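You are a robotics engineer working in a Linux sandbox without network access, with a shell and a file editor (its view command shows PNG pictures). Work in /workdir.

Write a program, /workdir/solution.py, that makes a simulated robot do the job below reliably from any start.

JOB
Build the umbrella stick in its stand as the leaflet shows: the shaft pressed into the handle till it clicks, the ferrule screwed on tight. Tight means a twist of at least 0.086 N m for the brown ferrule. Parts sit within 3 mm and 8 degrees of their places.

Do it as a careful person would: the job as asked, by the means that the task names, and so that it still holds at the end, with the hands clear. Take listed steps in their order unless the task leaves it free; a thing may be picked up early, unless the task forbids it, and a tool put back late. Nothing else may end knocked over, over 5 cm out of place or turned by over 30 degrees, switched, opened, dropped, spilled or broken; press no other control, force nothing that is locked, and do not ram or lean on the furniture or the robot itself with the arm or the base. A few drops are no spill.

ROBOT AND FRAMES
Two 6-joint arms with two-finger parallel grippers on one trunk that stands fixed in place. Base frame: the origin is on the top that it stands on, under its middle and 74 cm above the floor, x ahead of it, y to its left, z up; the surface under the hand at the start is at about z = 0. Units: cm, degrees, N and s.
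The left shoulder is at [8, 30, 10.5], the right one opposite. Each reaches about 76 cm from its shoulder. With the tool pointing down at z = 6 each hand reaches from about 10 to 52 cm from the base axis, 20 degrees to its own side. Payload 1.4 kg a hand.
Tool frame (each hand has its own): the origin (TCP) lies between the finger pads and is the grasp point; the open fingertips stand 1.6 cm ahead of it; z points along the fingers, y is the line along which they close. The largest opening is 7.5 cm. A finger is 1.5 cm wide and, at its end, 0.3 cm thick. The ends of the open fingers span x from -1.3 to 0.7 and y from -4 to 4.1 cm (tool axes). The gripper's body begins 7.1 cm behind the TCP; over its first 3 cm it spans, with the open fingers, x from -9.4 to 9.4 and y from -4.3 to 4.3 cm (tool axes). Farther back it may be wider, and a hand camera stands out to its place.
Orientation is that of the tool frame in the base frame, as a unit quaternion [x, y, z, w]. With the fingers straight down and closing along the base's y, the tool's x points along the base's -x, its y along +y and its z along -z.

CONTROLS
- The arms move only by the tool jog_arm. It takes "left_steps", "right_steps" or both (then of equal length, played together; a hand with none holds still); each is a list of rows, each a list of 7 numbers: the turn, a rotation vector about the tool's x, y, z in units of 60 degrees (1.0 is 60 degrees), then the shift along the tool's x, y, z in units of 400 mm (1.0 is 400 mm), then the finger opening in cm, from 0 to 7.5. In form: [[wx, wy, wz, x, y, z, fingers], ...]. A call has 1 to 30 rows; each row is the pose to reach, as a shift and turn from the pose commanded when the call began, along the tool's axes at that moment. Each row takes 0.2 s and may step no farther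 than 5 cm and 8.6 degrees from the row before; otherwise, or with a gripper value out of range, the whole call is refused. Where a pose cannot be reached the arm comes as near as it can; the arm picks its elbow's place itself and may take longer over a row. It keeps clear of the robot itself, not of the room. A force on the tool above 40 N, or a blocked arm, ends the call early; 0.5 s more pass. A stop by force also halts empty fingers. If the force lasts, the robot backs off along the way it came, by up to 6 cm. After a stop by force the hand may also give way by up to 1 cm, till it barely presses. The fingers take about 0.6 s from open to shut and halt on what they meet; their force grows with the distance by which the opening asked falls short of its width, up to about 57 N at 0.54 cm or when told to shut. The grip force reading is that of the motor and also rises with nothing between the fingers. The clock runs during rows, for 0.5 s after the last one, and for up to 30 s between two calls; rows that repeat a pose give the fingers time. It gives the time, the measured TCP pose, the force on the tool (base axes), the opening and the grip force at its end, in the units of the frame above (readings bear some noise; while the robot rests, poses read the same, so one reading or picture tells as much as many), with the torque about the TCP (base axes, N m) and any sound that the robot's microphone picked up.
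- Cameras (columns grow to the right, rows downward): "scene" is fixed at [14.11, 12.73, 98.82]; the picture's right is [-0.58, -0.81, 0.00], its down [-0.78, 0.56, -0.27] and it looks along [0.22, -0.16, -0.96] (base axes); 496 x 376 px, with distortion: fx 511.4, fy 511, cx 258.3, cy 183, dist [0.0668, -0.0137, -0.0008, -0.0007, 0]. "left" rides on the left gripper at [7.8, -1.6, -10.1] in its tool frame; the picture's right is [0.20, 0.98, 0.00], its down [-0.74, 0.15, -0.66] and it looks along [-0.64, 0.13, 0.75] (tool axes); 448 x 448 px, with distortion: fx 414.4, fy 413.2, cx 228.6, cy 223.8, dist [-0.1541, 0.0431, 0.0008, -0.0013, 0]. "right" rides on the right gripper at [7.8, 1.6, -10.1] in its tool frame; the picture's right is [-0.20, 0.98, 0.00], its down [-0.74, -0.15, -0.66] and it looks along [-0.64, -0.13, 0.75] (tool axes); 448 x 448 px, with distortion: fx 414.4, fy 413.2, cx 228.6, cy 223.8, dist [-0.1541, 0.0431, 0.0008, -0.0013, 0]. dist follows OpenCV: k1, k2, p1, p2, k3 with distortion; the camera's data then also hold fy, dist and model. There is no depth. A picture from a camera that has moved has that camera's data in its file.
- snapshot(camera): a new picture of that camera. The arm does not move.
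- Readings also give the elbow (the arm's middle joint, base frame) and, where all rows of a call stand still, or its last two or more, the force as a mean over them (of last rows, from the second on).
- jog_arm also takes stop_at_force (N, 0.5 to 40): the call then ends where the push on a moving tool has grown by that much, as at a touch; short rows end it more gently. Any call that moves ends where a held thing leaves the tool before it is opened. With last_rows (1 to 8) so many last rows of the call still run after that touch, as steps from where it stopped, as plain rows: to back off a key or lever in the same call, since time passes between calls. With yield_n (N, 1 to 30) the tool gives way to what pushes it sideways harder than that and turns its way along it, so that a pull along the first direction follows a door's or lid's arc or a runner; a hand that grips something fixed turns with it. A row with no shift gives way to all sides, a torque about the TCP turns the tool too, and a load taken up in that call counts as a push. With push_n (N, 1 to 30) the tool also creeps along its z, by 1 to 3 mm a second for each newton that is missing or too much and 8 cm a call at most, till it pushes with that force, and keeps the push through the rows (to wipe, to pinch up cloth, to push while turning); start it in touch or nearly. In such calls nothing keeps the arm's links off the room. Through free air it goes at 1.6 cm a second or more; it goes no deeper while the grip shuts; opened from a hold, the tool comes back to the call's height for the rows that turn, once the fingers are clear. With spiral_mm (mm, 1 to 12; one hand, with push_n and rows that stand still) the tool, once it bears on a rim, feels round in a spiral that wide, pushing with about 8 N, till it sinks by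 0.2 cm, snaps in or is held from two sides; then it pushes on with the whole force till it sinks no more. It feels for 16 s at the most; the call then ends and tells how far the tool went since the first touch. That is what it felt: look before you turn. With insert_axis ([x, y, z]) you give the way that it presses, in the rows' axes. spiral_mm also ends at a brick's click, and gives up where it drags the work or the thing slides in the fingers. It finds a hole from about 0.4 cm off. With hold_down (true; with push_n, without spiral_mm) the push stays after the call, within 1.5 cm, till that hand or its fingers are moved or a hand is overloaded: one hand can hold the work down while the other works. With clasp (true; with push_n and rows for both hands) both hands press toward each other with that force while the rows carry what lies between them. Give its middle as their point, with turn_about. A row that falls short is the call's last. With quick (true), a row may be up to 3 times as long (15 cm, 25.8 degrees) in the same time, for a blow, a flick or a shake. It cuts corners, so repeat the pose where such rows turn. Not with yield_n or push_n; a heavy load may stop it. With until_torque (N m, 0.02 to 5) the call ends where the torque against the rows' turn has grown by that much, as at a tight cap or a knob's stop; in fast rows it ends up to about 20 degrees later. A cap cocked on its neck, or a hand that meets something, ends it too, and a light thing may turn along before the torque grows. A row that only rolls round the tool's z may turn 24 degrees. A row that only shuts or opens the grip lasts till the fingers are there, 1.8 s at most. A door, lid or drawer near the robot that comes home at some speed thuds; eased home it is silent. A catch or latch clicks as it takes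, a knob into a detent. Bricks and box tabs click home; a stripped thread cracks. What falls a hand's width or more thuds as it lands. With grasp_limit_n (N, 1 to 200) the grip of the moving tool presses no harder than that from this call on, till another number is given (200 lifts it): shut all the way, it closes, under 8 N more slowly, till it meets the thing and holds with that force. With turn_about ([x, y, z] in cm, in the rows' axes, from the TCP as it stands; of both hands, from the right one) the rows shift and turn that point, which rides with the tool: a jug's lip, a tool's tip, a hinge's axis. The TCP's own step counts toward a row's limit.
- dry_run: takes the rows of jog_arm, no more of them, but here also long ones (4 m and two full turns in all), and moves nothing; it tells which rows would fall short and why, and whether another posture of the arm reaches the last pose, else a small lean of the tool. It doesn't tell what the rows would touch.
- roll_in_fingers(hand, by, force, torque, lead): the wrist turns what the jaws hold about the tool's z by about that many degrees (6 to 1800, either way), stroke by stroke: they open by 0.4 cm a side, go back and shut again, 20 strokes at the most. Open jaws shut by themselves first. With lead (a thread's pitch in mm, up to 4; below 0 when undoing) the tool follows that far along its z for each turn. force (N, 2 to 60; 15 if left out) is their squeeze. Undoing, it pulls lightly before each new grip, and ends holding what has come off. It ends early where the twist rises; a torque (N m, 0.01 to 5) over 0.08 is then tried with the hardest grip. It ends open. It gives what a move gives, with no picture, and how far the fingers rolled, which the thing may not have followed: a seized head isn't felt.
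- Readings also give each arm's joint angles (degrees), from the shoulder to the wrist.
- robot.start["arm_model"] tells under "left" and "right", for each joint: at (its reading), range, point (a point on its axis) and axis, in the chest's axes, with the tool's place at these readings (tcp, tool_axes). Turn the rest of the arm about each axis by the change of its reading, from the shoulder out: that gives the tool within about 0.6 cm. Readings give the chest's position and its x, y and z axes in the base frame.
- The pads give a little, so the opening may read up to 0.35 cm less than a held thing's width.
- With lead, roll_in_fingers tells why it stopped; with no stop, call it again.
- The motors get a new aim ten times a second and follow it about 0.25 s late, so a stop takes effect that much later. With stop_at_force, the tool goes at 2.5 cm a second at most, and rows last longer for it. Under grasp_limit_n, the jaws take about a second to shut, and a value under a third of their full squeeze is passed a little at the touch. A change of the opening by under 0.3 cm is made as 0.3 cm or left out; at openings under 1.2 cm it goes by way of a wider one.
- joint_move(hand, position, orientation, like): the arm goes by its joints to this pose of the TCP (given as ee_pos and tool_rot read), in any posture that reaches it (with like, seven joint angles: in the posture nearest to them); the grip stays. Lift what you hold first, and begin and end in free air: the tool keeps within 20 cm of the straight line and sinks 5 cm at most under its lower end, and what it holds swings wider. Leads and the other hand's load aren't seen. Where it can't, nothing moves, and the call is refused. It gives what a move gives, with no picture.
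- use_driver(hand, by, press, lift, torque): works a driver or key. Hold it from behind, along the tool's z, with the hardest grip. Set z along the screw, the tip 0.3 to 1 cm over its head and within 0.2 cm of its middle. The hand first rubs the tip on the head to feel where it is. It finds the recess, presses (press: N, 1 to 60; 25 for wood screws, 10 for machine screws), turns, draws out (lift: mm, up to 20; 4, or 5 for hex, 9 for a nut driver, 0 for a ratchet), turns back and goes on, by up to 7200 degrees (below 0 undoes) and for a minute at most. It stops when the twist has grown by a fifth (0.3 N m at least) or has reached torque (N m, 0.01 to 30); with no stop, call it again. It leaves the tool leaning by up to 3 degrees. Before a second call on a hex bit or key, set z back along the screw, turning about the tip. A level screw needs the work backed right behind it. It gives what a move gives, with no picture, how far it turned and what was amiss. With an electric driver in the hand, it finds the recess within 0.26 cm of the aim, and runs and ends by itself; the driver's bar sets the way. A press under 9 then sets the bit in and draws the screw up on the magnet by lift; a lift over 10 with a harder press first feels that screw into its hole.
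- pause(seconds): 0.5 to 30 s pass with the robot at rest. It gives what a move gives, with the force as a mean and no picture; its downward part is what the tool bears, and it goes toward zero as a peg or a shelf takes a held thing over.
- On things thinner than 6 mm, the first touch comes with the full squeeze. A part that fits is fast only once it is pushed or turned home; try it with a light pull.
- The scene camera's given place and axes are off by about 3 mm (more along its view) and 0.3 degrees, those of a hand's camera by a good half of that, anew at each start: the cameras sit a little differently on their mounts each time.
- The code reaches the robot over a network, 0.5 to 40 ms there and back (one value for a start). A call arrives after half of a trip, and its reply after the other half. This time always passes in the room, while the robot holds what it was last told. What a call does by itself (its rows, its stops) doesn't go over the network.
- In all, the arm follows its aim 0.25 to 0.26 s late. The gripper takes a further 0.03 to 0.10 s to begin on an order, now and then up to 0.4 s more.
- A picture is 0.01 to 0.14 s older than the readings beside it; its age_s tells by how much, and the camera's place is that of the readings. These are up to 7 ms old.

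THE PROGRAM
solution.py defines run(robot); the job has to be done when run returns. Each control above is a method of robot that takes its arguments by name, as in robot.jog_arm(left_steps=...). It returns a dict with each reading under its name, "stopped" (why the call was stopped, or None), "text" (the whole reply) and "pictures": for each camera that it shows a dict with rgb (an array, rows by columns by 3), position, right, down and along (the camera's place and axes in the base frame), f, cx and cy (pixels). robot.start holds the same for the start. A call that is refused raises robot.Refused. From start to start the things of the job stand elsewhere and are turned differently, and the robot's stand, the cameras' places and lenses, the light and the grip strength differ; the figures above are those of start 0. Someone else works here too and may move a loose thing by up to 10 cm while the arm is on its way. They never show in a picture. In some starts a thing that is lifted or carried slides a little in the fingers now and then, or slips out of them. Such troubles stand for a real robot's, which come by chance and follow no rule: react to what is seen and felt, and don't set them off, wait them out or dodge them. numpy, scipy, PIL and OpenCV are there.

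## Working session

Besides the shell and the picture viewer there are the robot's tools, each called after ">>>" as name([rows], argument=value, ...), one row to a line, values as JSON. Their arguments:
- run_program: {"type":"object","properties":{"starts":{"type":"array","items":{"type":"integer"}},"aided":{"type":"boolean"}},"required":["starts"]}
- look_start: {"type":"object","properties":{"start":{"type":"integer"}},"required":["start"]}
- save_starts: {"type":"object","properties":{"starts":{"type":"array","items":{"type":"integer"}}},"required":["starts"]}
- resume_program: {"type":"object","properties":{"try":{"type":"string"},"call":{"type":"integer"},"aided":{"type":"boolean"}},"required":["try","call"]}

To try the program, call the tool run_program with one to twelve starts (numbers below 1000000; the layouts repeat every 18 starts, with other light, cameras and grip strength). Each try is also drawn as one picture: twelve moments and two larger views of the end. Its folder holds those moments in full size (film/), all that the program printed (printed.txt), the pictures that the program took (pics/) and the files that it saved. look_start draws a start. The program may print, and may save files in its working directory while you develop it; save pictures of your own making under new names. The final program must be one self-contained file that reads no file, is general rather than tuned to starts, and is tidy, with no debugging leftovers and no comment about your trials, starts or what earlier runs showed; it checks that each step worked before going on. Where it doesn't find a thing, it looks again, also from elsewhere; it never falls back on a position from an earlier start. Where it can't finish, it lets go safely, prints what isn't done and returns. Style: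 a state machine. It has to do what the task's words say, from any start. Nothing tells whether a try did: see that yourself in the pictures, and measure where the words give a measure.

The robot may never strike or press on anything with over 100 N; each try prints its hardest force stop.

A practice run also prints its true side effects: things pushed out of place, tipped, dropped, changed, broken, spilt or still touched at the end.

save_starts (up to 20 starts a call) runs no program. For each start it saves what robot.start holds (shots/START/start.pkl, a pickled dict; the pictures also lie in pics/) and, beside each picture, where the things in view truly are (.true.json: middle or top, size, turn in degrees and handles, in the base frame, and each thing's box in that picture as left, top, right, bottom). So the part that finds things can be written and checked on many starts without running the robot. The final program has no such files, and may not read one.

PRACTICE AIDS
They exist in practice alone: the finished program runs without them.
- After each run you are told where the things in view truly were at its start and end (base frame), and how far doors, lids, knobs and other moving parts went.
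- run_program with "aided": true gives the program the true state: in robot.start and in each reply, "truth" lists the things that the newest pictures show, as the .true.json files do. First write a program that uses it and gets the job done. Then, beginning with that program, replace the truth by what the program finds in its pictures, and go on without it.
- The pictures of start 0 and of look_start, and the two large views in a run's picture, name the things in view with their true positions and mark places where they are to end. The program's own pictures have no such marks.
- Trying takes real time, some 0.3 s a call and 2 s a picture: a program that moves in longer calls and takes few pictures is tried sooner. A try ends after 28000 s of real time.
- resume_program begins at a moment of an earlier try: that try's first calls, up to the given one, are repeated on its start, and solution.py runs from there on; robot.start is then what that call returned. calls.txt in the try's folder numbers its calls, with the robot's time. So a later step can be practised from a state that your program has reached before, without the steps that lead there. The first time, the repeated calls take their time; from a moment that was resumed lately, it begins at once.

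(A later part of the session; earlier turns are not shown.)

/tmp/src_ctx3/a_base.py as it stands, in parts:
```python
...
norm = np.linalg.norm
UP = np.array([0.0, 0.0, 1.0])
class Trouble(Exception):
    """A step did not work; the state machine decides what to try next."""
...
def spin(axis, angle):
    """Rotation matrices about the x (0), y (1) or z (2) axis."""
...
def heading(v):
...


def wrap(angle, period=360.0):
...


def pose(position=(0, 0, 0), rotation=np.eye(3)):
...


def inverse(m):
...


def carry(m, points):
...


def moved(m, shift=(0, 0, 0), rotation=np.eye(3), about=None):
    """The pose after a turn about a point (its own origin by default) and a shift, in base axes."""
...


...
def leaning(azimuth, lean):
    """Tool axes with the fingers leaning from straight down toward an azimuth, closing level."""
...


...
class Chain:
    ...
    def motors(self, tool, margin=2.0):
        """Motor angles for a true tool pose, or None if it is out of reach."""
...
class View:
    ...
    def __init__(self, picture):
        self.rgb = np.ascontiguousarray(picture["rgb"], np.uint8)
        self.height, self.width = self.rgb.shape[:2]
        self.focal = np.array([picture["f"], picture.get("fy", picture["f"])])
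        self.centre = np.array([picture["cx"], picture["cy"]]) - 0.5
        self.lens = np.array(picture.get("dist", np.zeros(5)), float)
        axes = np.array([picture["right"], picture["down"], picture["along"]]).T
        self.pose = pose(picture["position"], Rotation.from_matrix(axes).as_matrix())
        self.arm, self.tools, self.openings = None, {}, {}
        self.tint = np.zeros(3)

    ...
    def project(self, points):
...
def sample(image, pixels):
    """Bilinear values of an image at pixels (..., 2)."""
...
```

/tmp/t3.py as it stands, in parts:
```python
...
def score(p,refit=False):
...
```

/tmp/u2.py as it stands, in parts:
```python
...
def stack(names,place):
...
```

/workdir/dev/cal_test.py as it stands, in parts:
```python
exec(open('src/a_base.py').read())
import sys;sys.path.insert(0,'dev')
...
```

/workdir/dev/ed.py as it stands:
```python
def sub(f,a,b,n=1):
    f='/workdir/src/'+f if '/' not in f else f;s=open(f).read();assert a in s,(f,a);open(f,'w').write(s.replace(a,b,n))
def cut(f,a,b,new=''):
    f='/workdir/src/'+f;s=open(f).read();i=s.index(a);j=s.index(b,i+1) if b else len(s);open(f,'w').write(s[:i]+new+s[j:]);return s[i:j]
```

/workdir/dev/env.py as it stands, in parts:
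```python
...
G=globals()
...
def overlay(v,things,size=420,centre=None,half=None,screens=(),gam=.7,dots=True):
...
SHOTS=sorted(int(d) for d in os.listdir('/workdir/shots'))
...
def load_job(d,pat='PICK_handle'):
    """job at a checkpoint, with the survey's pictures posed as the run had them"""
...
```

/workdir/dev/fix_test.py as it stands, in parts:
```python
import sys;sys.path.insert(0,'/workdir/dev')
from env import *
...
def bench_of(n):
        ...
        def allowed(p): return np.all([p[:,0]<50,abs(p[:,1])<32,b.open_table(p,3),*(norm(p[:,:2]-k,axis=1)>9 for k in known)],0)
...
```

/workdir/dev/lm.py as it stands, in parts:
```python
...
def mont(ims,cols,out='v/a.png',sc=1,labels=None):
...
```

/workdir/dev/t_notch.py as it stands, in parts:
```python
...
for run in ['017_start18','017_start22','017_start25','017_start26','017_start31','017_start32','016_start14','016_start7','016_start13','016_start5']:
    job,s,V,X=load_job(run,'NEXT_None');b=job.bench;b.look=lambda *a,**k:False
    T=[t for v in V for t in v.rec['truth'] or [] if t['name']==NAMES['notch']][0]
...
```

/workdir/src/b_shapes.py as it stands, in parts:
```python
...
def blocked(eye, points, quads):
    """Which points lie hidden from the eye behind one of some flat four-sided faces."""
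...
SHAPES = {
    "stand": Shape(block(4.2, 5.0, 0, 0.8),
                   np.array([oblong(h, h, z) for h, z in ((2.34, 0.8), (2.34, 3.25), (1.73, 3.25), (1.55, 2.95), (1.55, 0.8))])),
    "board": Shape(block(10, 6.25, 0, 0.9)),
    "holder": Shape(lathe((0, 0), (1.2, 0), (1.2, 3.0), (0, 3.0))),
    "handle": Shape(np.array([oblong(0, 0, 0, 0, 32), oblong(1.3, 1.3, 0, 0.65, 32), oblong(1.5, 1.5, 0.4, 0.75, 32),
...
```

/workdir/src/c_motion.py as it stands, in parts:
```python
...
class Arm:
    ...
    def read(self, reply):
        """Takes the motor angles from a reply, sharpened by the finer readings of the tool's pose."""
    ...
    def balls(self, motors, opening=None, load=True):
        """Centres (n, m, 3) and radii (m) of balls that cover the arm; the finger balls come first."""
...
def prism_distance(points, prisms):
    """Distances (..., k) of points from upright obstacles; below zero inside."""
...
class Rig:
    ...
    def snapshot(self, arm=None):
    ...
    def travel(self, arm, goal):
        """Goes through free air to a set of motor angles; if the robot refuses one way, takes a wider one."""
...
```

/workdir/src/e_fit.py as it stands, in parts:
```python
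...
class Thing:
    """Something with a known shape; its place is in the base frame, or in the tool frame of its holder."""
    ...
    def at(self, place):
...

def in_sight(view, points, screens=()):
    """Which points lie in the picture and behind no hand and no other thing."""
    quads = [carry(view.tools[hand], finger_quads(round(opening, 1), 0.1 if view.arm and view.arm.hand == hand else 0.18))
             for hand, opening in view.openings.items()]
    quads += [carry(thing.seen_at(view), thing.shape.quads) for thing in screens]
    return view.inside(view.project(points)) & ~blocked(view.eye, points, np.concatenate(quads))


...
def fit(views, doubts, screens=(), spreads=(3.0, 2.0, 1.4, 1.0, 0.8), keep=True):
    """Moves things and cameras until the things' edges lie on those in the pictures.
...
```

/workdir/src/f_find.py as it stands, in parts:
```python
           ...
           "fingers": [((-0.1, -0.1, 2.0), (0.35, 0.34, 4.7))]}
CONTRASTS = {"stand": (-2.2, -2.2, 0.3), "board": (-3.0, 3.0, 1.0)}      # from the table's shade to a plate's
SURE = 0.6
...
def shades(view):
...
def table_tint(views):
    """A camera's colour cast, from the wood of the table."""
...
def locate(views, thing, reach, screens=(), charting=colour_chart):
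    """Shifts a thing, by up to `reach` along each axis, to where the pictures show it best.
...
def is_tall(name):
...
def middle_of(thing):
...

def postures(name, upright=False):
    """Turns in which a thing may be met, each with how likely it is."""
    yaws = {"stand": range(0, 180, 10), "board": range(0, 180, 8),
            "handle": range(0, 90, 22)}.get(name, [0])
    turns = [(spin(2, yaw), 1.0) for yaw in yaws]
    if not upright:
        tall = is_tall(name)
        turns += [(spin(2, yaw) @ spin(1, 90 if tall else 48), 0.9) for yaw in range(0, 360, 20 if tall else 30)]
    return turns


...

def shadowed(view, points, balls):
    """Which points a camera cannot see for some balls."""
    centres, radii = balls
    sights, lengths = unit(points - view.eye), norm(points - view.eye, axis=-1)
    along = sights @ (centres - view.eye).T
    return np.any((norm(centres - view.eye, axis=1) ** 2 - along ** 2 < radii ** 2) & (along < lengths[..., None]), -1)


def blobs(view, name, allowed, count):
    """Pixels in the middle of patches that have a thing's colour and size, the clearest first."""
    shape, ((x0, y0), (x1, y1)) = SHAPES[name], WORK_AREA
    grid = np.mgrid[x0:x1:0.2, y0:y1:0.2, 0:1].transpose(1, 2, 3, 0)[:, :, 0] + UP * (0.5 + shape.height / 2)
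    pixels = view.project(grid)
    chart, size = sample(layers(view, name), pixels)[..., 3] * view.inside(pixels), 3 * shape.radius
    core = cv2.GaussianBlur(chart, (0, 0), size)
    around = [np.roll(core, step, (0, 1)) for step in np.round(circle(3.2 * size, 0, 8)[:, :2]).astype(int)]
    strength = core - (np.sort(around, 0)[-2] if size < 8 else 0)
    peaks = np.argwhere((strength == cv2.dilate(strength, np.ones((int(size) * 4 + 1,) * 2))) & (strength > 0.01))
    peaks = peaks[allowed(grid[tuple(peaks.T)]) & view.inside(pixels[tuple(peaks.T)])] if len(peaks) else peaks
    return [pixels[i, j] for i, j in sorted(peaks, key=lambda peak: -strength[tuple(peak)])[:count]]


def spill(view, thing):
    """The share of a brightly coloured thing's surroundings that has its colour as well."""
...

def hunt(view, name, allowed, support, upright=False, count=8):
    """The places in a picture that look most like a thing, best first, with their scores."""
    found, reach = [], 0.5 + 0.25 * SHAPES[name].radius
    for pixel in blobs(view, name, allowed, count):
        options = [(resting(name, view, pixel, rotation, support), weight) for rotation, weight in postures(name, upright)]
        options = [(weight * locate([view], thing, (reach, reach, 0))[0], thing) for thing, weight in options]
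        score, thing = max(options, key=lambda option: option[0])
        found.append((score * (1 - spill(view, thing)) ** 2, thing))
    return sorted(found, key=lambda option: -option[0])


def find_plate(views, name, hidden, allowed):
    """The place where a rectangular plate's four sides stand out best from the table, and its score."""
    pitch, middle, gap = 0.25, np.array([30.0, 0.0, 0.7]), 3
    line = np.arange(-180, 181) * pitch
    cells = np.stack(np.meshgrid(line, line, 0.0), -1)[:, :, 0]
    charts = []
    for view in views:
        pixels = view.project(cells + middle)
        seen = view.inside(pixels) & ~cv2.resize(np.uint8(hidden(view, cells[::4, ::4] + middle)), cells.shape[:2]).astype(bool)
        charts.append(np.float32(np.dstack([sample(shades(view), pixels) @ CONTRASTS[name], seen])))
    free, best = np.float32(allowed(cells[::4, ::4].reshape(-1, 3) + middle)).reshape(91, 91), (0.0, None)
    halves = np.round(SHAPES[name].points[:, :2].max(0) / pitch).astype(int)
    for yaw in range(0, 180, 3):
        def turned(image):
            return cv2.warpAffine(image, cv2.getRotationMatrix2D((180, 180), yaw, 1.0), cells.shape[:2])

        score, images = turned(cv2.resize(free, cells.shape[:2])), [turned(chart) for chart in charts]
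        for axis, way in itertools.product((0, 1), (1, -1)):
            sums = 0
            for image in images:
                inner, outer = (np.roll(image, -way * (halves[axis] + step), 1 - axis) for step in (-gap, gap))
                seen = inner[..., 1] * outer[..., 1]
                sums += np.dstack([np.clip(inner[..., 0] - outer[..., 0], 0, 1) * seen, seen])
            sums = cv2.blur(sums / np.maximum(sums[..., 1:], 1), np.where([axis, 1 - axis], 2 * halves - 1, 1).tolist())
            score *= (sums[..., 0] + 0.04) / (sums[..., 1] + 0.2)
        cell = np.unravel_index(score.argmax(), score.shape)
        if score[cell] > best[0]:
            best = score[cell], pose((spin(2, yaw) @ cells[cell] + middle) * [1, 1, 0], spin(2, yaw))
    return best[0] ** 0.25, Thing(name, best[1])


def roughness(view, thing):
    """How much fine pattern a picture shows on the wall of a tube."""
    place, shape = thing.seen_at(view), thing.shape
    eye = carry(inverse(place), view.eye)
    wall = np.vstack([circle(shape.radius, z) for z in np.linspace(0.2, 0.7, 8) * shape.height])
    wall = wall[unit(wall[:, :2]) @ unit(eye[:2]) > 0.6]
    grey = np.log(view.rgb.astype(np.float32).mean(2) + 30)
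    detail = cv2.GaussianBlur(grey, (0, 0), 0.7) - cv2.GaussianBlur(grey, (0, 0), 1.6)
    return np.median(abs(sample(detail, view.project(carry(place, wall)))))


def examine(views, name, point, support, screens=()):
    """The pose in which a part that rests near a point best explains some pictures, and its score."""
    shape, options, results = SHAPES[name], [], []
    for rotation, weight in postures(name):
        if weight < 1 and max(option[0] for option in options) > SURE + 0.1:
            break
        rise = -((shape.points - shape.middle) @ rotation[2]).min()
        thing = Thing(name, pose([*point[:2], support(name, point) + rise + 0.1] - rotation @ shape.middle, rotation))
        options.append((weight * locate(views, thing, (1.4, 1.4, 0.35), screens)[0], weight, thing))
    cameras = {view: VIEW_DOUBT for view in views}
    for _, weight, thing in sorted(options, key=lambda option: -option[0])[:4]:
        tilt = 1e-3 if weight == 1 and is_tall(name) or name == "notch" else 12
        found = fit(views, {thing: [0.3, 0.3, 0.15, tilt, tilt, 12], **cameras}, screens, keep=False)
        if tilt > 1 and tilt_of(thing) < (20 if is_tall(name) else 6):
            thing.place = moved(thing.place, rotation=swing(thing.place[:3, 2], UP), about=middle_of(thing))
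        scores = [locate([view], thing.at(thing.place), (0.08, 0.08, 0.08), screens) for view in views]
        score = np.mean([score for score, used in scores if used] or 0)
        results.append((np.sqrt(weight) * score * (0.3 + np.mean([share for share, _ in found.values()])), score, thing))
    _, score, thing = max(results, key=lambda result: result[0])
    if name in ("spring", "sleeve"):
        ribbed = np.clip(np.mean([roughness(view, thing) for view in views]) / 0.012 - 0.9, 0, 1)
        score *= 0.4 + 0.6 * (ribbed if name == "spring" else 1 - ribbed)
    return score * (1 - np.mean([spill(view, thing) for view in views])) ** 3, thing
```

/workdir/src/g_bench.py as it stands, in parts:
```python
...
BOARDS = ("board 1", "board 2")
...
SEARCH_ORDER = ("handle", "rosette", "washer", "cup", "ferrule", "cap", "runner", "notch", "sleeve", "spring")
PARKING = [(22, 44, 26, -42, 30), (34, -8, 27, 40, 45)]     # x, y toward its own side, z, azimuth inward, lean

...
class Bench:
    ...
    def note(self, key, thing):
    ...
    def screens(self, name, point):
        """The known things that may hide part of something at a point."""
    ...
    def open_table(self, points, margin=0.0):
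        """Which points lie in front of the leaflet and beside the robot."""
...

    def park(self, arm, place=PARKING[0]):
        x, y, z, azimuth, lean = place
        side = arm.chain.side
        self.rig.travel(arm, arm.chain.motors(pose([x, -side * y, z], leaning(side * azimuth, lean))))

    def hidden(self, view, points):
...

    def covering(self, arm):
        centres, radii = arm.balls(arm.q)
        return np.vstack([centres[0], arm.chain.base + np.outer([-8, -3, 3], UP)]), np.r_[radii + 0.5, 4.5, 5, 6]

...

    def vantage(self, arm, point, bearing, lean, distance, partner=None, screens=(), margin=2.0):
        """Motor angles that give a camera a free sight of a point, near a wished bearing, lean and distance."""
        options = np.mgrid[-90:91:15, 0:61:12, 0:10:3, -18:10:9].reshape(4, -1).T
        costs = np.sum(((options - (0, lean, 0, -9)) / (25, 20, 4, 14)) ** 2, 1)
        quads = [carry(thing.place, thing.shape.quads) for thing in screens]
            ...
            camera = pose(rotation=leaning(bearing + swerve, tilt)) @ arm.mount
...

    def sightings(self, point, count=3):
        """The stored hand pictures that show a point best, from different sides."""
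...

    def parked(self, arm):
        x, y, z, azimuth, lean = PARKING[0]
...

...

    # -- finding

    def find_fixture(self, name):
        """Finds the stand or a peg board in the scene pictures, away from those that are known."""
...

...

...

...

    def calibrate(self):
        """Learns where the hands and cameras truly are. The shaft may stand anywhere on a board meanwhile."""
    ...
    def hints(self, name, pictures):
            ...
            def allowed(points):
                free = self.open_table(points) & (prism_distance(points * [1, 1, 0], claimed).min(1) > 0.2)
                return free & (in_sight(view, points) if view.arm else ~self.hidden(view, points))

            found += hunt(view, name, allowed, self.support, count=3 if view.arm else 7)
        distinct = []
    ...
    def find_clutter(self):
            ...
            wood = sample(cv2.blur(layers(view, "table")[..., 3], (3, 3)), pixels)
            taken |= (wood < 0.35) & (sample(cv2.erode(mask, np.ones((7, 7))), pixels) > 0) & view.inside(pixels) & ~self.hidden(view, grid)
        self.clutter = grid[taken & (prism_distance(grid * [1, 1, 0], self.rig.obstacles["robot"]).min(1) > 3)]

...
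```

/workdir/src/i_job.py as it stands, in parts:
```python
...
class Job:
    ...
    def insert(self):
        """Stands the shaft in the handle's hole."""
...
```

View /workdir/v/a.png

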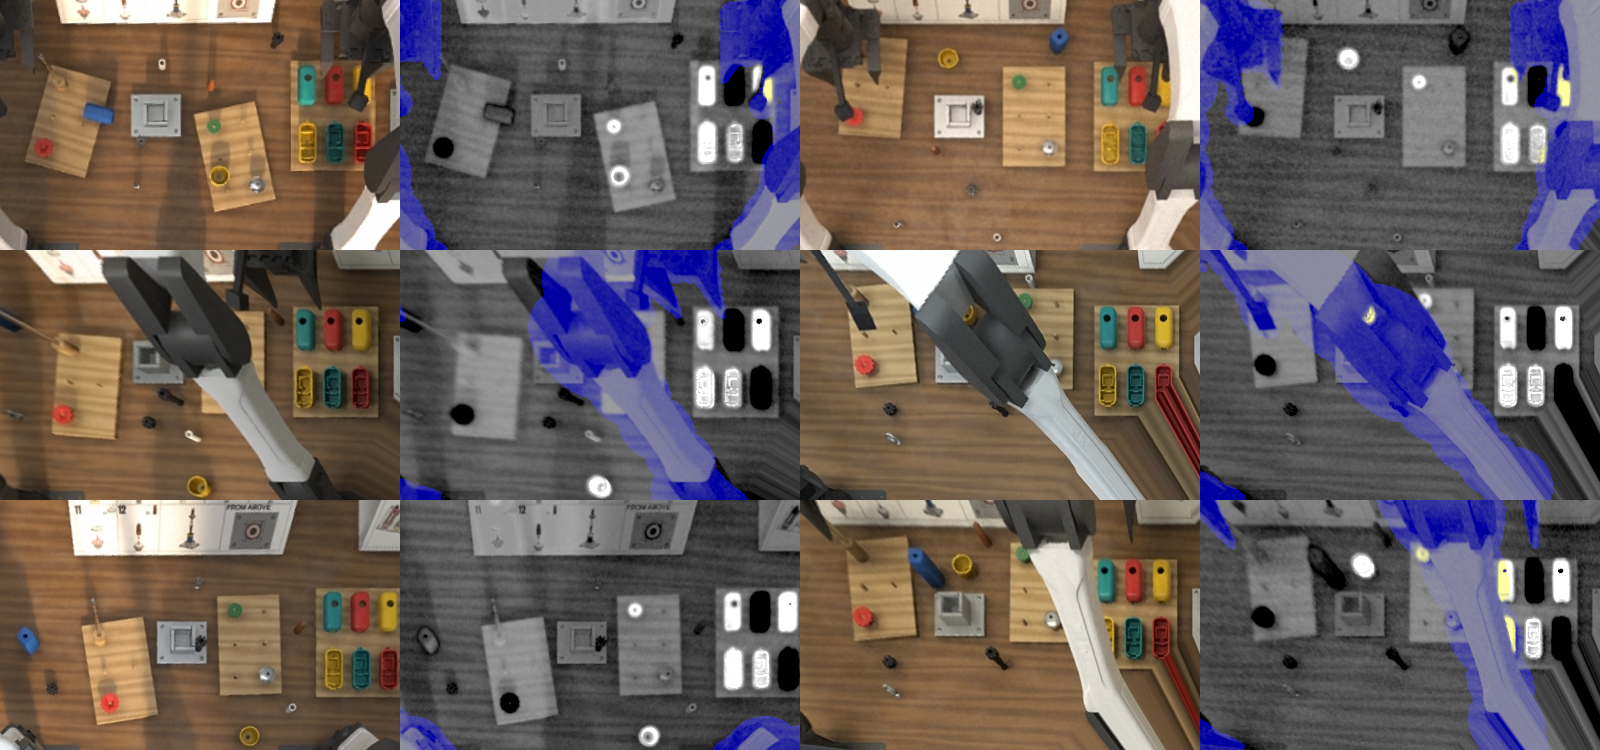

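```bash
cd /workdir && cat > /tmp/e.py <<'E'
import sys;sys.path.insert(0,'/workdir/dev')
from ed import *
cut('f_find.py','def find_plate(','def roughness(view, thing):','''def find_plate(views, name, hidden, allowed):
    """How clearly a plain rectangular plate stands out from the table on all four sides, and the plate where it does so best."""
    pitch, middle, gap = 0.25, np.array([30.0, 0.0, 0.7]), 3
    line = np.arange(-170, 171) * pitch
    cells = np.stack(np.meshgrid(line, line, 0.0), -1)[:, :, 0]
    size, coarse, charts = cells.shape[:2], cells[::4, ::4] + middle, []
    for view in views:
        pixels = view.project(cells + middle)
        shade, seen = sample(shades(view), pixels), view.inside(pixels) & (cv2.resize(np.uint8(hidden(view, coarse)), size) == 0)
        gaudy = np.any(abs(shade - (0.2, 0.35, 0))[..., :2] > (0.4, 0.55), -1)
        charts.append(np.float32(np.dstack([shade @ CONTRASTS[name], seen, gaudy * seen])))
    free = cv2.resize(np.float32(allowed(coarse.reshape(-1, 3))).reshape(coarse.shape[:2]), size)
    halves, options = np.round(SHAPES[name].points[:, :2].max(0) / pitch).astype(int), []
    for yaw in range(0, 180, 3):
        matrix = cv2.getRotationMatrix2D((size[0] // 2,) * 2, yaw, 1.0)
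        score, *images = (cv2.warpAffine(chart, matrix, size) for chart in (free, *charts))
        inside = cv2.blur(sum(images), (2 * halves).tolist())
        score *= (1 - inside[..., 2] / (inside[..., 1] + 0.01)) ** 6
        for axis, way in itertools.product((0, 1), (1, -1)):
            sums = 0
            for image in images:
                inner, outer = (np.roll(image, -way * (halves[axis] + step), 1 - axis) for step in (-gap, gap))
                seen = inner[..., 1] * outer[..., 1]
                sums += np.dstack([np.clip(inner[..., 0] - outer[..., 0] - 0.3, 0, 1) * seen, seen])
            sums = cv2.blur(sums / np.maximum(sums[..., 1:], 1), np.where([axis, 1 - axis], 2 * halves - 1, 1).tolist())
            score *= (sums[..., 0] + 0.015) / (sums[..., 1] + 0.06)
        cell = np.unravel_index(score.argmax(), score.shape)
        options.append((score[cell] ** 0.25, Thing(name, pose((spin(2, yaw) @ cells[cell] + middle) * [1, 1, 0], spin(2, yaw)))))
    return max(options, key=lambda option: option[0])


''')
sub('f_find.py','{"stand": (-2.2, -2.2, 0.3), "board": (-3.0, 3.0, 1.0)}','{"stand": (-3.5, -3.5, 0.5), "board": (-7.0, 7.0, 2.3)}')
sub('g_bench.py','''        centres, radii = arm.balls(arm.q)
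        return np.vstack([centres[0], arm.chain.base + np.outer([-8, -3, 3], UP)]), np.r_[radii + 0.5, 4.5, 5, 6]''','''        centres, radii = arm.balls(arm.q if motors is None else motors)
        radii[-5:] += (1.0, 3.0, 2.0, 1.0, 0.0)
        return np.vstack([centres[0], arm.chain.base + np.outer([-8, -3, 3], UP)]), np.r_[radii + 0.5, 4.5, 5, 6]''')
sub('g_bench.py','def covering(self, arm):','def covering(self, arm, motors=None):')
E
python /tmp/e.py; grep -n "def cut" -A6 dev/ed.py; sed -i 's/Pool(4)/Pool(2)/; s/<.55/<.65/' dev/fix_test.py; OMP_NUM_THREADS=1 timeout 570 python dev/fix_test.py 2>&1 | tail -40
```

```text
3:def cut(f,a,b,new=''):
4-    f='/workdir/src/'+f;s=open(f).read();i=s.index(a);j=s.index(b,i+1) if b else len(s);open(f,'w').write(s[:i]+new+s[j:]);return s[i:j]
time 3.1546239852905273
221 5 [0.4 7.9 0.4] [0.48, 0.41, 0.78, 0.4, 0.37]
114 6 [1.3 1.3 1.4] [0.96, 0.66, 0.87, 0.38, 0.39]
208 10 [0.  0.  0.2] [0.96, 0.91, 0.62, 0.41, 0.36]
12 12 [0.2 0.9 0.5] [0.96, 0.64, 0.83, 0.36, 0.33]
102 12 [0.6 1.  1.1] [0.96, 0.49, 0.78, 0.4, 0.38]
120 12 [0.4 5.5 0.8] [0.95, 0.55, 0.73, 0.4, 0.46]
138 12 [0.4 0.  8.1] [0.96, 0.92, 0.38, 0.33, 0.34]
156 12 [0.8 1.6 0.3] [0.96, 0.64, 0.81, 0.38, 0.32]
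174 12 [0.  0.9 0.5] [0.96, 0.56, 0.82, 0.4, 0.43]
210 12 [0.9 0.6 0.9] [0.96, 0.92, 0.37, 0.31, 0.36]
228 12 [0.8 4.9 0.8] [0.96, 0.65, 0.74, 0.41, 0.37]
018_start66 12 [1.  1.  0.6] [0.81, 0.59, 0.8, 0.45, 0.41]
140 14 [0.3 0.3 0.6] [0.96, 0.63, 0.84, 0.39, 0.44]
1004 14 [0.8 4.2 0.9] [0.96, 0.48, 0.82, 0.4, 0.4]
17 17 [0.5 0.8 0.8] [0.96, 0.92, 0.58, 0.36, 0.31]
good [0.48 0.86 0.96]
good [0.49 0.8  0.93]
good [0.37 0.73 0.87]
false [0.35 0.43 0.45]
false [0.36 0.44 0.46]
```

```bash
cd /workdir && cat > /tmp/a.py <<'E'
import sys;sys.path.insert(0,'/workdir/dev')
from fix_test import *
grid=np.mgrid[12:52:2,-26:35:2,0:1].reshape(3,-1).T.astype(float)
P=[(22,44,26,-42,30),(34,-8,27,40,45),(8,68,26,-90,48),(-8,46,26,-135,30),(32,62,26,-52,48),(24,14,26,45,30),(8,50,26,-90,30)]
for sets in ((0,1),(0,1,2),(0,1,3),(0,1,6),(0,2,5),(0,1,2,3),range(7)):
  out=[]
  for key in SHOTS+['018_start66']:
    if not hasattr(P,'x') and key not in G.setdefault('CACHE',{}):
        n,b=bench_of(key);v=b.scenes[0];g=grid[b.open_table(grid,1.5)&v.inside(v.project(grid))]
        H=[[shadowed(v,g,b.covering(a,a.chain.motors(pose([x,-a.chain.side*y,z],leaning(a.chain.side*az,l))))) for x,y,z,az,l in P] for a in b.rig.arms]
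        CACHE[key]=H,len(g)
    H,N=CACHE[key];un=H[0][0]|H[1][0];seq=[un.mean()];ch=[]
    for k in range(2):
        o=[((un&H[a][p]&True|un&H[1-a][0]).mean(),a,p) for a in(0,1) for p in sets];m,a,p=min(o)
        if m>un.mean()-.015: break
        un=un&(H[a][p]|H[1-a][0]);seq.append(m);ch.append(p)
    out.append((seq[-1],key,np.round(seq,2).tolist(),ch))
  print(list(sets),'pics',np.bincount([len(o[2]) for o in out]),[o[1:] for o in sorted(out,key=lambda o:-o[0])[:4]])
E
OMP_NUM_THREADS=1 python /tmp/a.py 2>&1 | tail -12
```

```text
Traceback (most recent call last):
  File "/tmp/a.py", line 11, in <module>
    CACHE[key]=H,len(g)
    ^^^^^
NameError: name 'CACHE' is not defined
```

```bash
cd /workdir && sed -i 's/^for sets in/CACHE={}\nfor sets in/; s/not hasattr(P,.x.) and key not in G.setdefault(.CACHE.,{})/key not in CACHE/' /tmp/a.py; OMP_NUM_THREADS=1 python /tmp/a.py 2>&1 | tail -12 | cut -c1-260
```

```text
[0, 1] pics [ 0 74 13] [(228, [0.66, 0.36], [1]), (120, [0.66, 0.36], [1]), (102, [0.59, 0.32], [1]), (221, [0.7, 0.32], [1])]
[0, 1, 2] pics [ 0 74  4  9] [(228, [0.66, 0.36, 0.29], [1, 2]), (120, [0.66, 0.36, 0.28], [1, 2]), (102, [0.59, 0.32, 0.25], [1, 2]), (221, [0.7, 0.32, 0.22], [1, 2])]
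[0, 1, 3] pics [ 0 74  9  4] [(228, [0.66, 0.36, 0.33], [1, 3]), (120, [0.66, 0.36, 0.32], [1, 3]), (102, [0.59, 0.32, 0.3], [1, 3]), (221, [0.7, 0.32, 0.3], [1, 3])]
[0, 1, 6] pics [ 0 74 12  1] [(228, [0.66, 0.36], [1]), (120, [0.66, 0.36], [1]), (102, [0.59, 0.32], [1]), (221, [0.7, 0.32, 0.28], [1, 6])]
[0, 2, 5] pics [ 0 75 10  2] [(228, [0.66, 0.43, 0.41], [2, 5]), (120, [0.66, 0.4], [2]), (102, [0.59, 0.4], [2]), ('018_start66', [0.46, 0.3], [2])]
[0, 1, 2, 3] pics [ 0 74  4  9] [(228, [0.66, 0.36, 0.29], [1, 2]), (120, [0.66, 0.36, 0.28], [1, 2]), (102, [0.59, 0.32, 0.25], [1, 2]), (221, [0.7, 0.32, 0.22], [1, 2])]
[0, 1, 2, 3, 4, 5, 6] pics [ 0 74  2 11] [(221, [0.7, 0.32, 0.21], [1, 4]), (228, [0.66, 0.33, 0.2], [4, 1]), (120, [0.66, 0.3, 0.19], [4, 1]), (102, [0.59, 0.31, 0.17], [4, 1])]
```

```bash
cd /workdir && cat > /tmp/a.py <<'E'
import re,glob,collections
A=collections.defaultdict(list);F=collections.defaultdict(list)
for d in sorted(glob.glob('/workdir/runs/01[78]*')):
    L=open(d+'/log.txt').read()
    if '== NEXT' not in L: continue
    L=L[:L.index('== NEXT')];S=collections.defaultdict(list)
    for m in re.finditer(r'verify (\w+) \[([^\]]*)\] \d+ ([\d.]+)',L): S[m[1]].append((float(m[3]),[float(x) for x in m[2].split()]))
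    for n,v in S.items():
        v.sort(reverse=True);A[n].append(v[0][0]);F[n]+=[s for s,p in v[1:] if abs(p[0]-v[0][1][0])+abs(p[1]-v[0][1][1])>3]
for n in A: print(n,sorted(A[n])[:6],'false',sorted(F[n])[::-1][:5])
E
python /tmp/a.py
```

```text
handle [0.32, 0.4, 0.49, 0.52, 0.52, 0.53] false []
rosette [0.73, 0.85, 0.85, 0.86, 0.86, 0.87] false []
washer [0.78, 0.79, 0.8, 0.81, 0.82, 0.82] false []
cup [0.61, 0.66, 0.74, 0.74, 0.77, 0.86] false [0.14]
ferrule [0.37, 0.5, 0.56, 0.6, 0.6, 0.63] false [0.05, 0.04, 0.04]
cap [0.51, 0.54, 0.55, 0.59, 0.59, 0.64] false [0.26, 0.24]
runner [0.44, 0.47, 0.54, 0.6, 0.65, 0.65] false [0.37, 0.33, 0.33, 0.32, 0.31]
notch [0.49, 0.54, 0.56, 0.61, 0.63, 0.64] false [0.43, 0.42, 0.16, 0.14, 0.1]
sleeve [0.55, 0.65, 0.66, 0.67, 0.74, 0.75] false [0.29, 0.29, 0.28, 0.27, 0.27]
spring [0.72, 0.76, 0.76, 0.76, 0.77, 0.77] false [0.53]
```

```bash
cd /workdir && for d in runs/01[78]*; do awk '/== NEXT/{exit} /verify (handle|ferrule|runner)/' $d/log.txt | awk -v d=${d:5} '{s=$0; sub(/.*\] [0-9] /,"",s); split(s,a," "); if (a[1]<0.55 && a[1]>0.3) print d, $0}' | cut -c1-150; done | head -30; cat > /tmp/a.py <<'E'
import sys;sys.path.insert(0,'/workdir/dev')
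from env import *
ims=[];L=[]
for d in sorted(glob.glob('/workdir/runs/01[78]*')):
    T=open(d+'/log.txt').read()
    if '== NEXT' not in T: continue
    import re
    for n in('handle','ferrule'):
        m=max(re.findall(r'verify %s \S.*\] \d ([\d.]+)'%n,T[:T.index('== NEXT')]))
        if float(m)>.53: continue
        job,s,V,X=load_job(os.path.basename(d),'NEXT_None');b=job.bench
        if n not in b.things: continue
        t=b.things[n]
        for v in b.sightings(middle_of(t))[:2]:
            sc=locate([v],t.at(t.place),(.08,)*3,b.screens(n,middle_of(t)))[0]
            ims.append(overlay(v,[t],300,None,70));L.append(f'{d[-7:]} {sc:.2f} sp{spill(v,t):.2f}')
mont(ims,6,labels=L)
E
python /tmp/a.py | tail -3
```

```text
017_start25 [55 121s]   verify handle [35.9  14.07  2.8 ] 3 0.52 [35.95 14.44  2.3 ] [ 0.31  0.95 -0.01]
017_start26 [55 119s]   verify handle [37.95 30.62  2.8 ] 2 0.32 [38.07 30.61  2.87] [ 0. -0.  1.]
017_start26 [61 130s]   verify ferrule [37.1   0.29  1.9 ] 2 0.37 [36.81  0.39  2.71] [-0.  0.  1.]
017_start26 [67 146s]   verify runner [44.84  6.81  2.2 ] 2 0.33 [44.53  6.45  1.06] [ 0.85  0.5  -0.14]
017_start31 [69 150s]   verify runner [22.36 -5.74  2.2 ] 2 0.44 [23.87 -5.56  1.52] [-0.93 -0.37 -0.06]
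017_start31 [69 150s]   verify runner [37.52 23.42  2.2 ] 2 0.32 [37.24 23.34  0.92] [ 0.95  0.32 -0.01]
017_start32 [52 98s]   verify handle [43.55  2.78  2.8 ] 2 0.52 [43.91  2.81  2.55] [-0.  0.  1.]
017_start32 [59 120s]   verify runner [29.08  9.02  2.2 ] 2 0.31 [29.22  8.94  1.19] [ 0.6   0.72 -0.35]
018_start55 [53 104s]   verify handle [46.86 -1.1   2.8 ] 2 0.4 [46.63 -1.53  2.95] [-0.  0.  1.]
018_start55 [64 137s]   verify runner [47.15 -8.99  2.2 ] 2 0.47 [46.87 -9.79  2.23] [-0.  0.  1.]
018_start56 [52 98s]   verify handle [43.34 12.98  2.8 ] 2 0.53 [43.6  12.93  2.62] [-0.  0.  1.]
018_start56 [63 132s]   verify runner [19.66 15.61  3.1 ] 3 0.37 [18.77 15.98  1.83] [ 0.96 -0.28  0.02]
018_start60 [53 101s]   verify handle [42.44  0.21  2.8 ] 2 0.49 [42.56  0.16  2.6 ] [-0. -0.  1.]
018_start69 [70 162s]   verify runner [37.12 -0.99  2.2 ] 3 0.33 [36.93 -1.36  1.  ] [0.96 0.29 0.02]
018_start70 [66 150s]   verify ferrule [ 33.05 -23.89   1.9 ] 2 0.5 [ 33.2  -23.97   1.85] [-0. -0.  1.]
018_start70 [68 154s]   verify runner [29.1 -3.7  3. ] 2 0.54 [29.17 -3.83  2.89] [-0. -0.  1.]
018_start70 [70 162s]   verify runner [20.49 25.23  2.2 ] 2 0.31 [19.64 25.64  1.05] [ 0.97  0.01 -0.25]
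```

View /workdir/v/a.png

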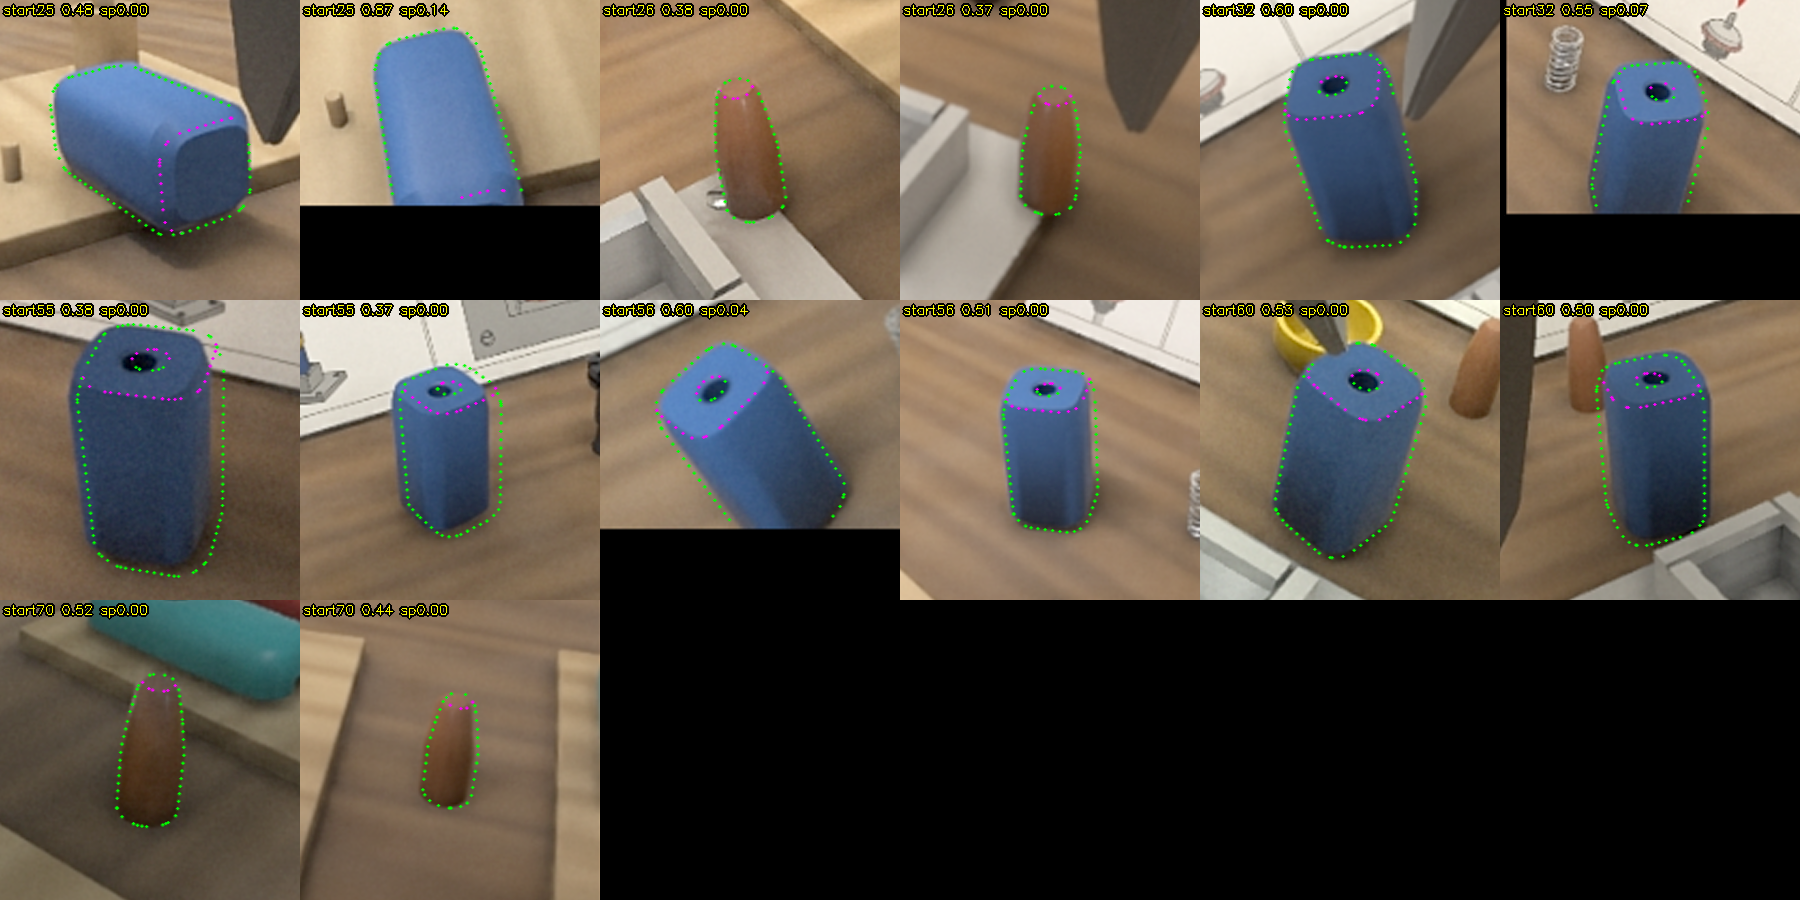

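```bash
cd /workdir && cat > /tmp/e.py <<'E'
import sys;sys.path.insert(0,'/workdir/dev')
from ed import *
# arms' shadows are part of in_sight
sh=cut('f_find.py','def shadowed(view, points, balls):','def blobs(')
sub('e_fit.py','def in_sight(view, points, screens=()):\n    """Which points lie in the picture and behind no hand and no other thing."""',sh+'def in_sight(view, points, screens=()):\n    """Which points lie in the picture, and behind no hand, no arm and no other thing."""')
sub('e_fit.py','''    return view.inside(view.project(points)) & ~blocked(view.eye, points, np.concatenate(quads))''','''    hidden = [blocked(view.eye, points, np.concatenate(quads))] + [shadowed(view, points, balls) for balls in view.balls]
    return view.inside(view.project(points)) & ~np.any(hidden, 0)''')
sub('a_base.py','self.arm, self.tools, self.openings = None, {}, {}','self.arm, self.tools, self.openings, self.balls = None, {}, {}, []')
sub('f_find.py','def find_plate(views, name, hidden, allowed):','def find_plate(views, name, allowed):')
sub('f_find.py','''        pixels = view.project(cells + middle)
        shade, seen = sample(shades(view), pixels), view.inside(pixels) & (cv2.resize(np.uint8(hidden(view, coarse)), size) == 0)
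''','''        shade, seen = sample(shades(view), view.project(cells + middle)), spread_out(in_sight(view, coarse))
''')
sub('f_find.py','''    size, coarse, charts = cells.shape[:2], cells[::4, ::4] + middle, []
''','''    size, coarse, charts = cells.shape[:2], cells[::4, ::4].reshape(-1, 3) + middle, []

    def spread_out(flags):
        return cv2.resize(np.float32(flags).reshape(cells[::4, ::4].shape[:2]), size)

''')
sub('f_find.py','''    free = cv2.resize(np.float32(allowed(coarse.reshape(-1, 3))).reshape(coarse.shape[:2]), size)
    halves, options = np.round(SHAPES[name].points[:, :2].max(0) / pitch).astype(int), []''','''    free, options = spread_out(allowed(coarse)), []
    halves = np.round(SHAPES[name].points[:, :2].max(0) / pitch).astype(int)''')
sub('f_find.py','''def postures(name, upright=False):
    """Turns in which a thing may be met, each with how likely it is."""
    yaws = {"stand": range(0, 180, 10), "board": range(0, 180, 8),
            "handle": range(0, 90, 22)}.get(name, [0])
    turns = [(spin(2, yaw), 1.0) for yaw in yaws]
    if not upright:
        tall = is_tall(name)
        turns += [(spin(2, yaw) @ spin(1, 90 if tall else 48), 0.9) for yaw in range(0, 360, 20 if tall else 30)]
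    return turns''','''def postures(name):
    """Turns in which a part may be met, each with how likely it is."""
    tall, turns = is_tall(name), [(spin(2, yaw), 1.0) for yaw in (range(0, 90, 22) if name == "handle" else [0])]
    return turns + [(spin(2, yaw) @ spin(1, 90 if tall else 48), 0.9) for yaw in range(0, 360, 20 if tall else 30)]''')
sub('f_find.py','def hunt(view, name, allowed, support, upright=False, count=8):','def hunt(view, name, allowed, support, count):')
sub('f_find.py','in postures(name, upright)]','in postures(name)]')
sub('f_find.py','thing.at(thing.place), (0.08, 0.08, 0.08), screens) for view in views]','thing.at(thing.place), (0.15, 0.15, 0.15), screens) for view in views]')

sub('g_bench.py','''PARKING = [(22, 44, 26, -42, 30), (34, -8, 27, 40, 45)]     # x, y toward its own side, z, azimuth inward, lean''',
'''LIKENESS = collections.defaultdict(lambda: 0.35, handle=0.25, ferrule=0.22)      # score from which a part counts as found

# Where the tool waits out of the scene camera's sight: x, y toward its own side, z, azimuth inward, lean.
PARKING = [(22, 44, 26, -42, 30), (34, -8, 27, 40, 45), (10, 66, 27, -86, 48)]''')
cut('g_bench.py','    def park(self, arm, place=PARKING[0]):','    def vantage(','''    def parked(self, arm, place=PARKING[0]):
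        x, y, z, azimuth, lean = place
        return arm.chain.motors(pose([x, -arm.chain.side * y, z], leaning(arm.chain.side * azimuth, lean)))

    def is_parked(self, arm):
        return abs(arm.q - self.parked(arm)).max() < 4

    def park(self, arm, place=PARKING[0]):
        self.rig.travel(arm, self.parked(arm, place))

    def covering(self, arm, motors):
        """Balls that cover an arm with room to spare."""
        centres, radii = arm.balls(motors)
        radii[-5:] += (1.0, 2.5, 1.5, 0.5, 0.0)
        return np.vstack([centres[0], arm.chain.base + np.outer([-8, -3, 3], UP)]), np.r_[radii + 0.5, 4.5, 5, 6]

    def scene(self):
        view = self.rig.snapshot()
        view.balls = [self.covering(arm, arm.q) for arm in self.rig.arms]
        return view

    def overview(self, *earlier):
        """Scene pictures that together show as much of the table as can be; what was seen before no longer counts."""
        for arm in self.rig.arms:
            self.park(arm)
        self.views, self.scenes, self.tried = [], [self.scene(), *earlier], []
        grid = np.mgrid[12:52:2, -26:35:2, 0:1].reshape(3, -1).T
        for (k, arm), place in itertools.product(enumerate(self.rig.arms), PARKING[1:]):
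            first = self.scenes[0]
            unseen = grid[shadowed(first, grid, first.balls[k]) & ~np.any([in_sight(view, grid) for view in self.scenes], 0)]
            if np.sum(~shadowed(first, unseen, self.covering(arm, self.parked(arm, place)))) > 15:
                self.park(arm, place)
                self.scenes.append(self.scene())
        for arm in self.rig.arms:
            self.park(arm)

''')
cut('g_bench.py','    def parked(self, arm):','    # -- finding')
cut('g_bench.py','    def find_fixture(self, name):','    def calibrate(self):','''    def find_fixture(self, key):
        """Finds the stand or a peg board in the scene pictures, away from the other fixtures. Returns a score with it."""
        others = [self.things[other].place[:2, 3] for other in ("stand", *BOARDS) if other != key and other in self.things]

        def allowed(points):
            apart = [norm(points[:, :2] - point, axis=1) > 9 for point in others]
            return np.all([points[:, 0] < 50, abs(points[:, 1]) < 32, self.open_table(points, 3.0), *apart], 0)

        score, thing = find_plate(self.scenes, key.split()[0], allowed)
        self.rig.log("fixture", key, round(score, 2), thing.place[:3, 3], round(heading(thing.place[:3, 0])), len(self.scenes))  #DBG
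        fit(self.scenes, {thing: [1, 1, 1e-3, 1e-3, 1e-3, 5]})
        return score, thing

    def find_fixtures(self):
        self.rig.tints["scene"] = table_tint(self.scenes)
        for view in self.scenes:
            view.tint = self.rig.tints["scene"]
        for key in ("stand", *BOARDS):
            score, thing = self.find_fixture(key)
            if score < 0.42:
                raise Trouble(f"the {thing.name} is not to be seen")
            self.note(key, thing)

    def follow_boards(self):
        """Notes where a board that was moved lies now, and moves along what it carries."""
        for key in BOARDS:
            before, (score, now) = self.things[key].place, self.find_fixture(key)
            shift, angle = now.place[:3, 3] - before[:3, 3], wrap(heading(now.place[:3, 0]) - heading(before[:3, 0]), 180)
            if score > 0.75 and (norm(shift) > 0.7 or abs(angle) > 4):
                change = moved(before, shift, spin(2, angle)) @ inverse(before)
                for name, thing in list(self.things.items()):
                    if np.all(abs(carry(inverse(before), thing.place[:3, 3])[:2]) < (10, 6.25)):
                        self.note(name, thing.at(change @ thing.place))

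''')
sub('g_bench.py','''                free = self.open_table(points) & (prism_distance(points * [1, 1, 0], claimed).min(1) > 0.2)
                return free & (in_sight(view, points) if view.arm else ~self.hidden(view, points))

            found += hunt(view, name, allowed, self.support, count=3 if view.arm else 7)''','''                return self.open_table(points) & (prism_distance(points * [1, 1, 0], claimed).min(1) > 0.2) & in_sight(view, points)

            found += hunt(view, name, allowed, self.support, 3 if view.arm else 7)''')
sub('g_bench.py',' & view.inside(pixels) & ~self.hidden(view, grid)',' & in_sight(view, grid)')
E
python /tmp/e.py; grep -n "hidden(" src/*.py; sed -n '/def find(self, name, pictures)/,/def find_clutter/p' src/g_bench.py | head -5; cat dev/build.py | head -40
```

```text
    def find(self, name, pictures):
        """Looks for a part wherever some pictures hint at it, and notes it if it is there."""
        hints, best, where = self.hints(name, pictures)[:7], 0.0, None
        self.rig.log("hints", name, [(round(float(s), 2), p[:2].round(0)) for s, p in hints])  #DBG
        for likelihood, point in hints:
"""build.py [final] [resume RUN PATTERN] [stop STATE NAME] [extra FILE]"""
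import sys,glob,re,base64,zlib
a=sys.argv[1:];fs=sorted(glob.glob('/workdir/src/[a-x]_*.py'));s=''.join(open(f).read() for f in fs)
if 'final' in a:
    s=re.sub(r'[ ]*# DBG-BEGIN.*?# DBG-END\n','',s,flags=re.S);s=''.join(l for l in s.splitlines(True) if '#DBG' not in l)
else:
    s+=open('/workdir/src/y_debug.py').read()
    if 'resume' in a:
        i=a.index('resume');d=glob.glob(f'/workdir/runs/{a[i+1]}*')[0];f=sorted(glob.glob(f'{d}/ck_*{a[i+2]}*.pkl'))[0]
        s+='RESUME = %r\n'%base64.b64encode(zlib.compress(open(f,'rb').read())).decode();print(d.split('/')[-1],f.split('/')[-1])
    if 'at' in a:
        import pickle;call=int(a[a.index('at')+1]);X=pickle.load(open(d+'/views.pkl','rb'))[2];A={}
        for k in sorted(X['aims']):
            if k<=call: A[X['aims'][k][0]]=X['aims'][k][1].tolist()
        F=[f for f in X['fits'] if pickle.load(open(d+'/views.pkl','rb'))[1][f[1][-1][0]]['call']<=call][-1]
        s+='AT = %r\n'%((call,A,[(n,p.tolist(),h) for n,p,h in F[2]]),)
    if 'stop' in a: i=a.index('stop');s+='STOP_AFTER = (%r, %r)\n'%(a[i+1],a[i+2])
    if 'extra' in a: s+=open(a[a.index('extra')+1]).read()
compile(s,'solution.py','exec');open('/workdir/solution.py','w').write(s)
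```

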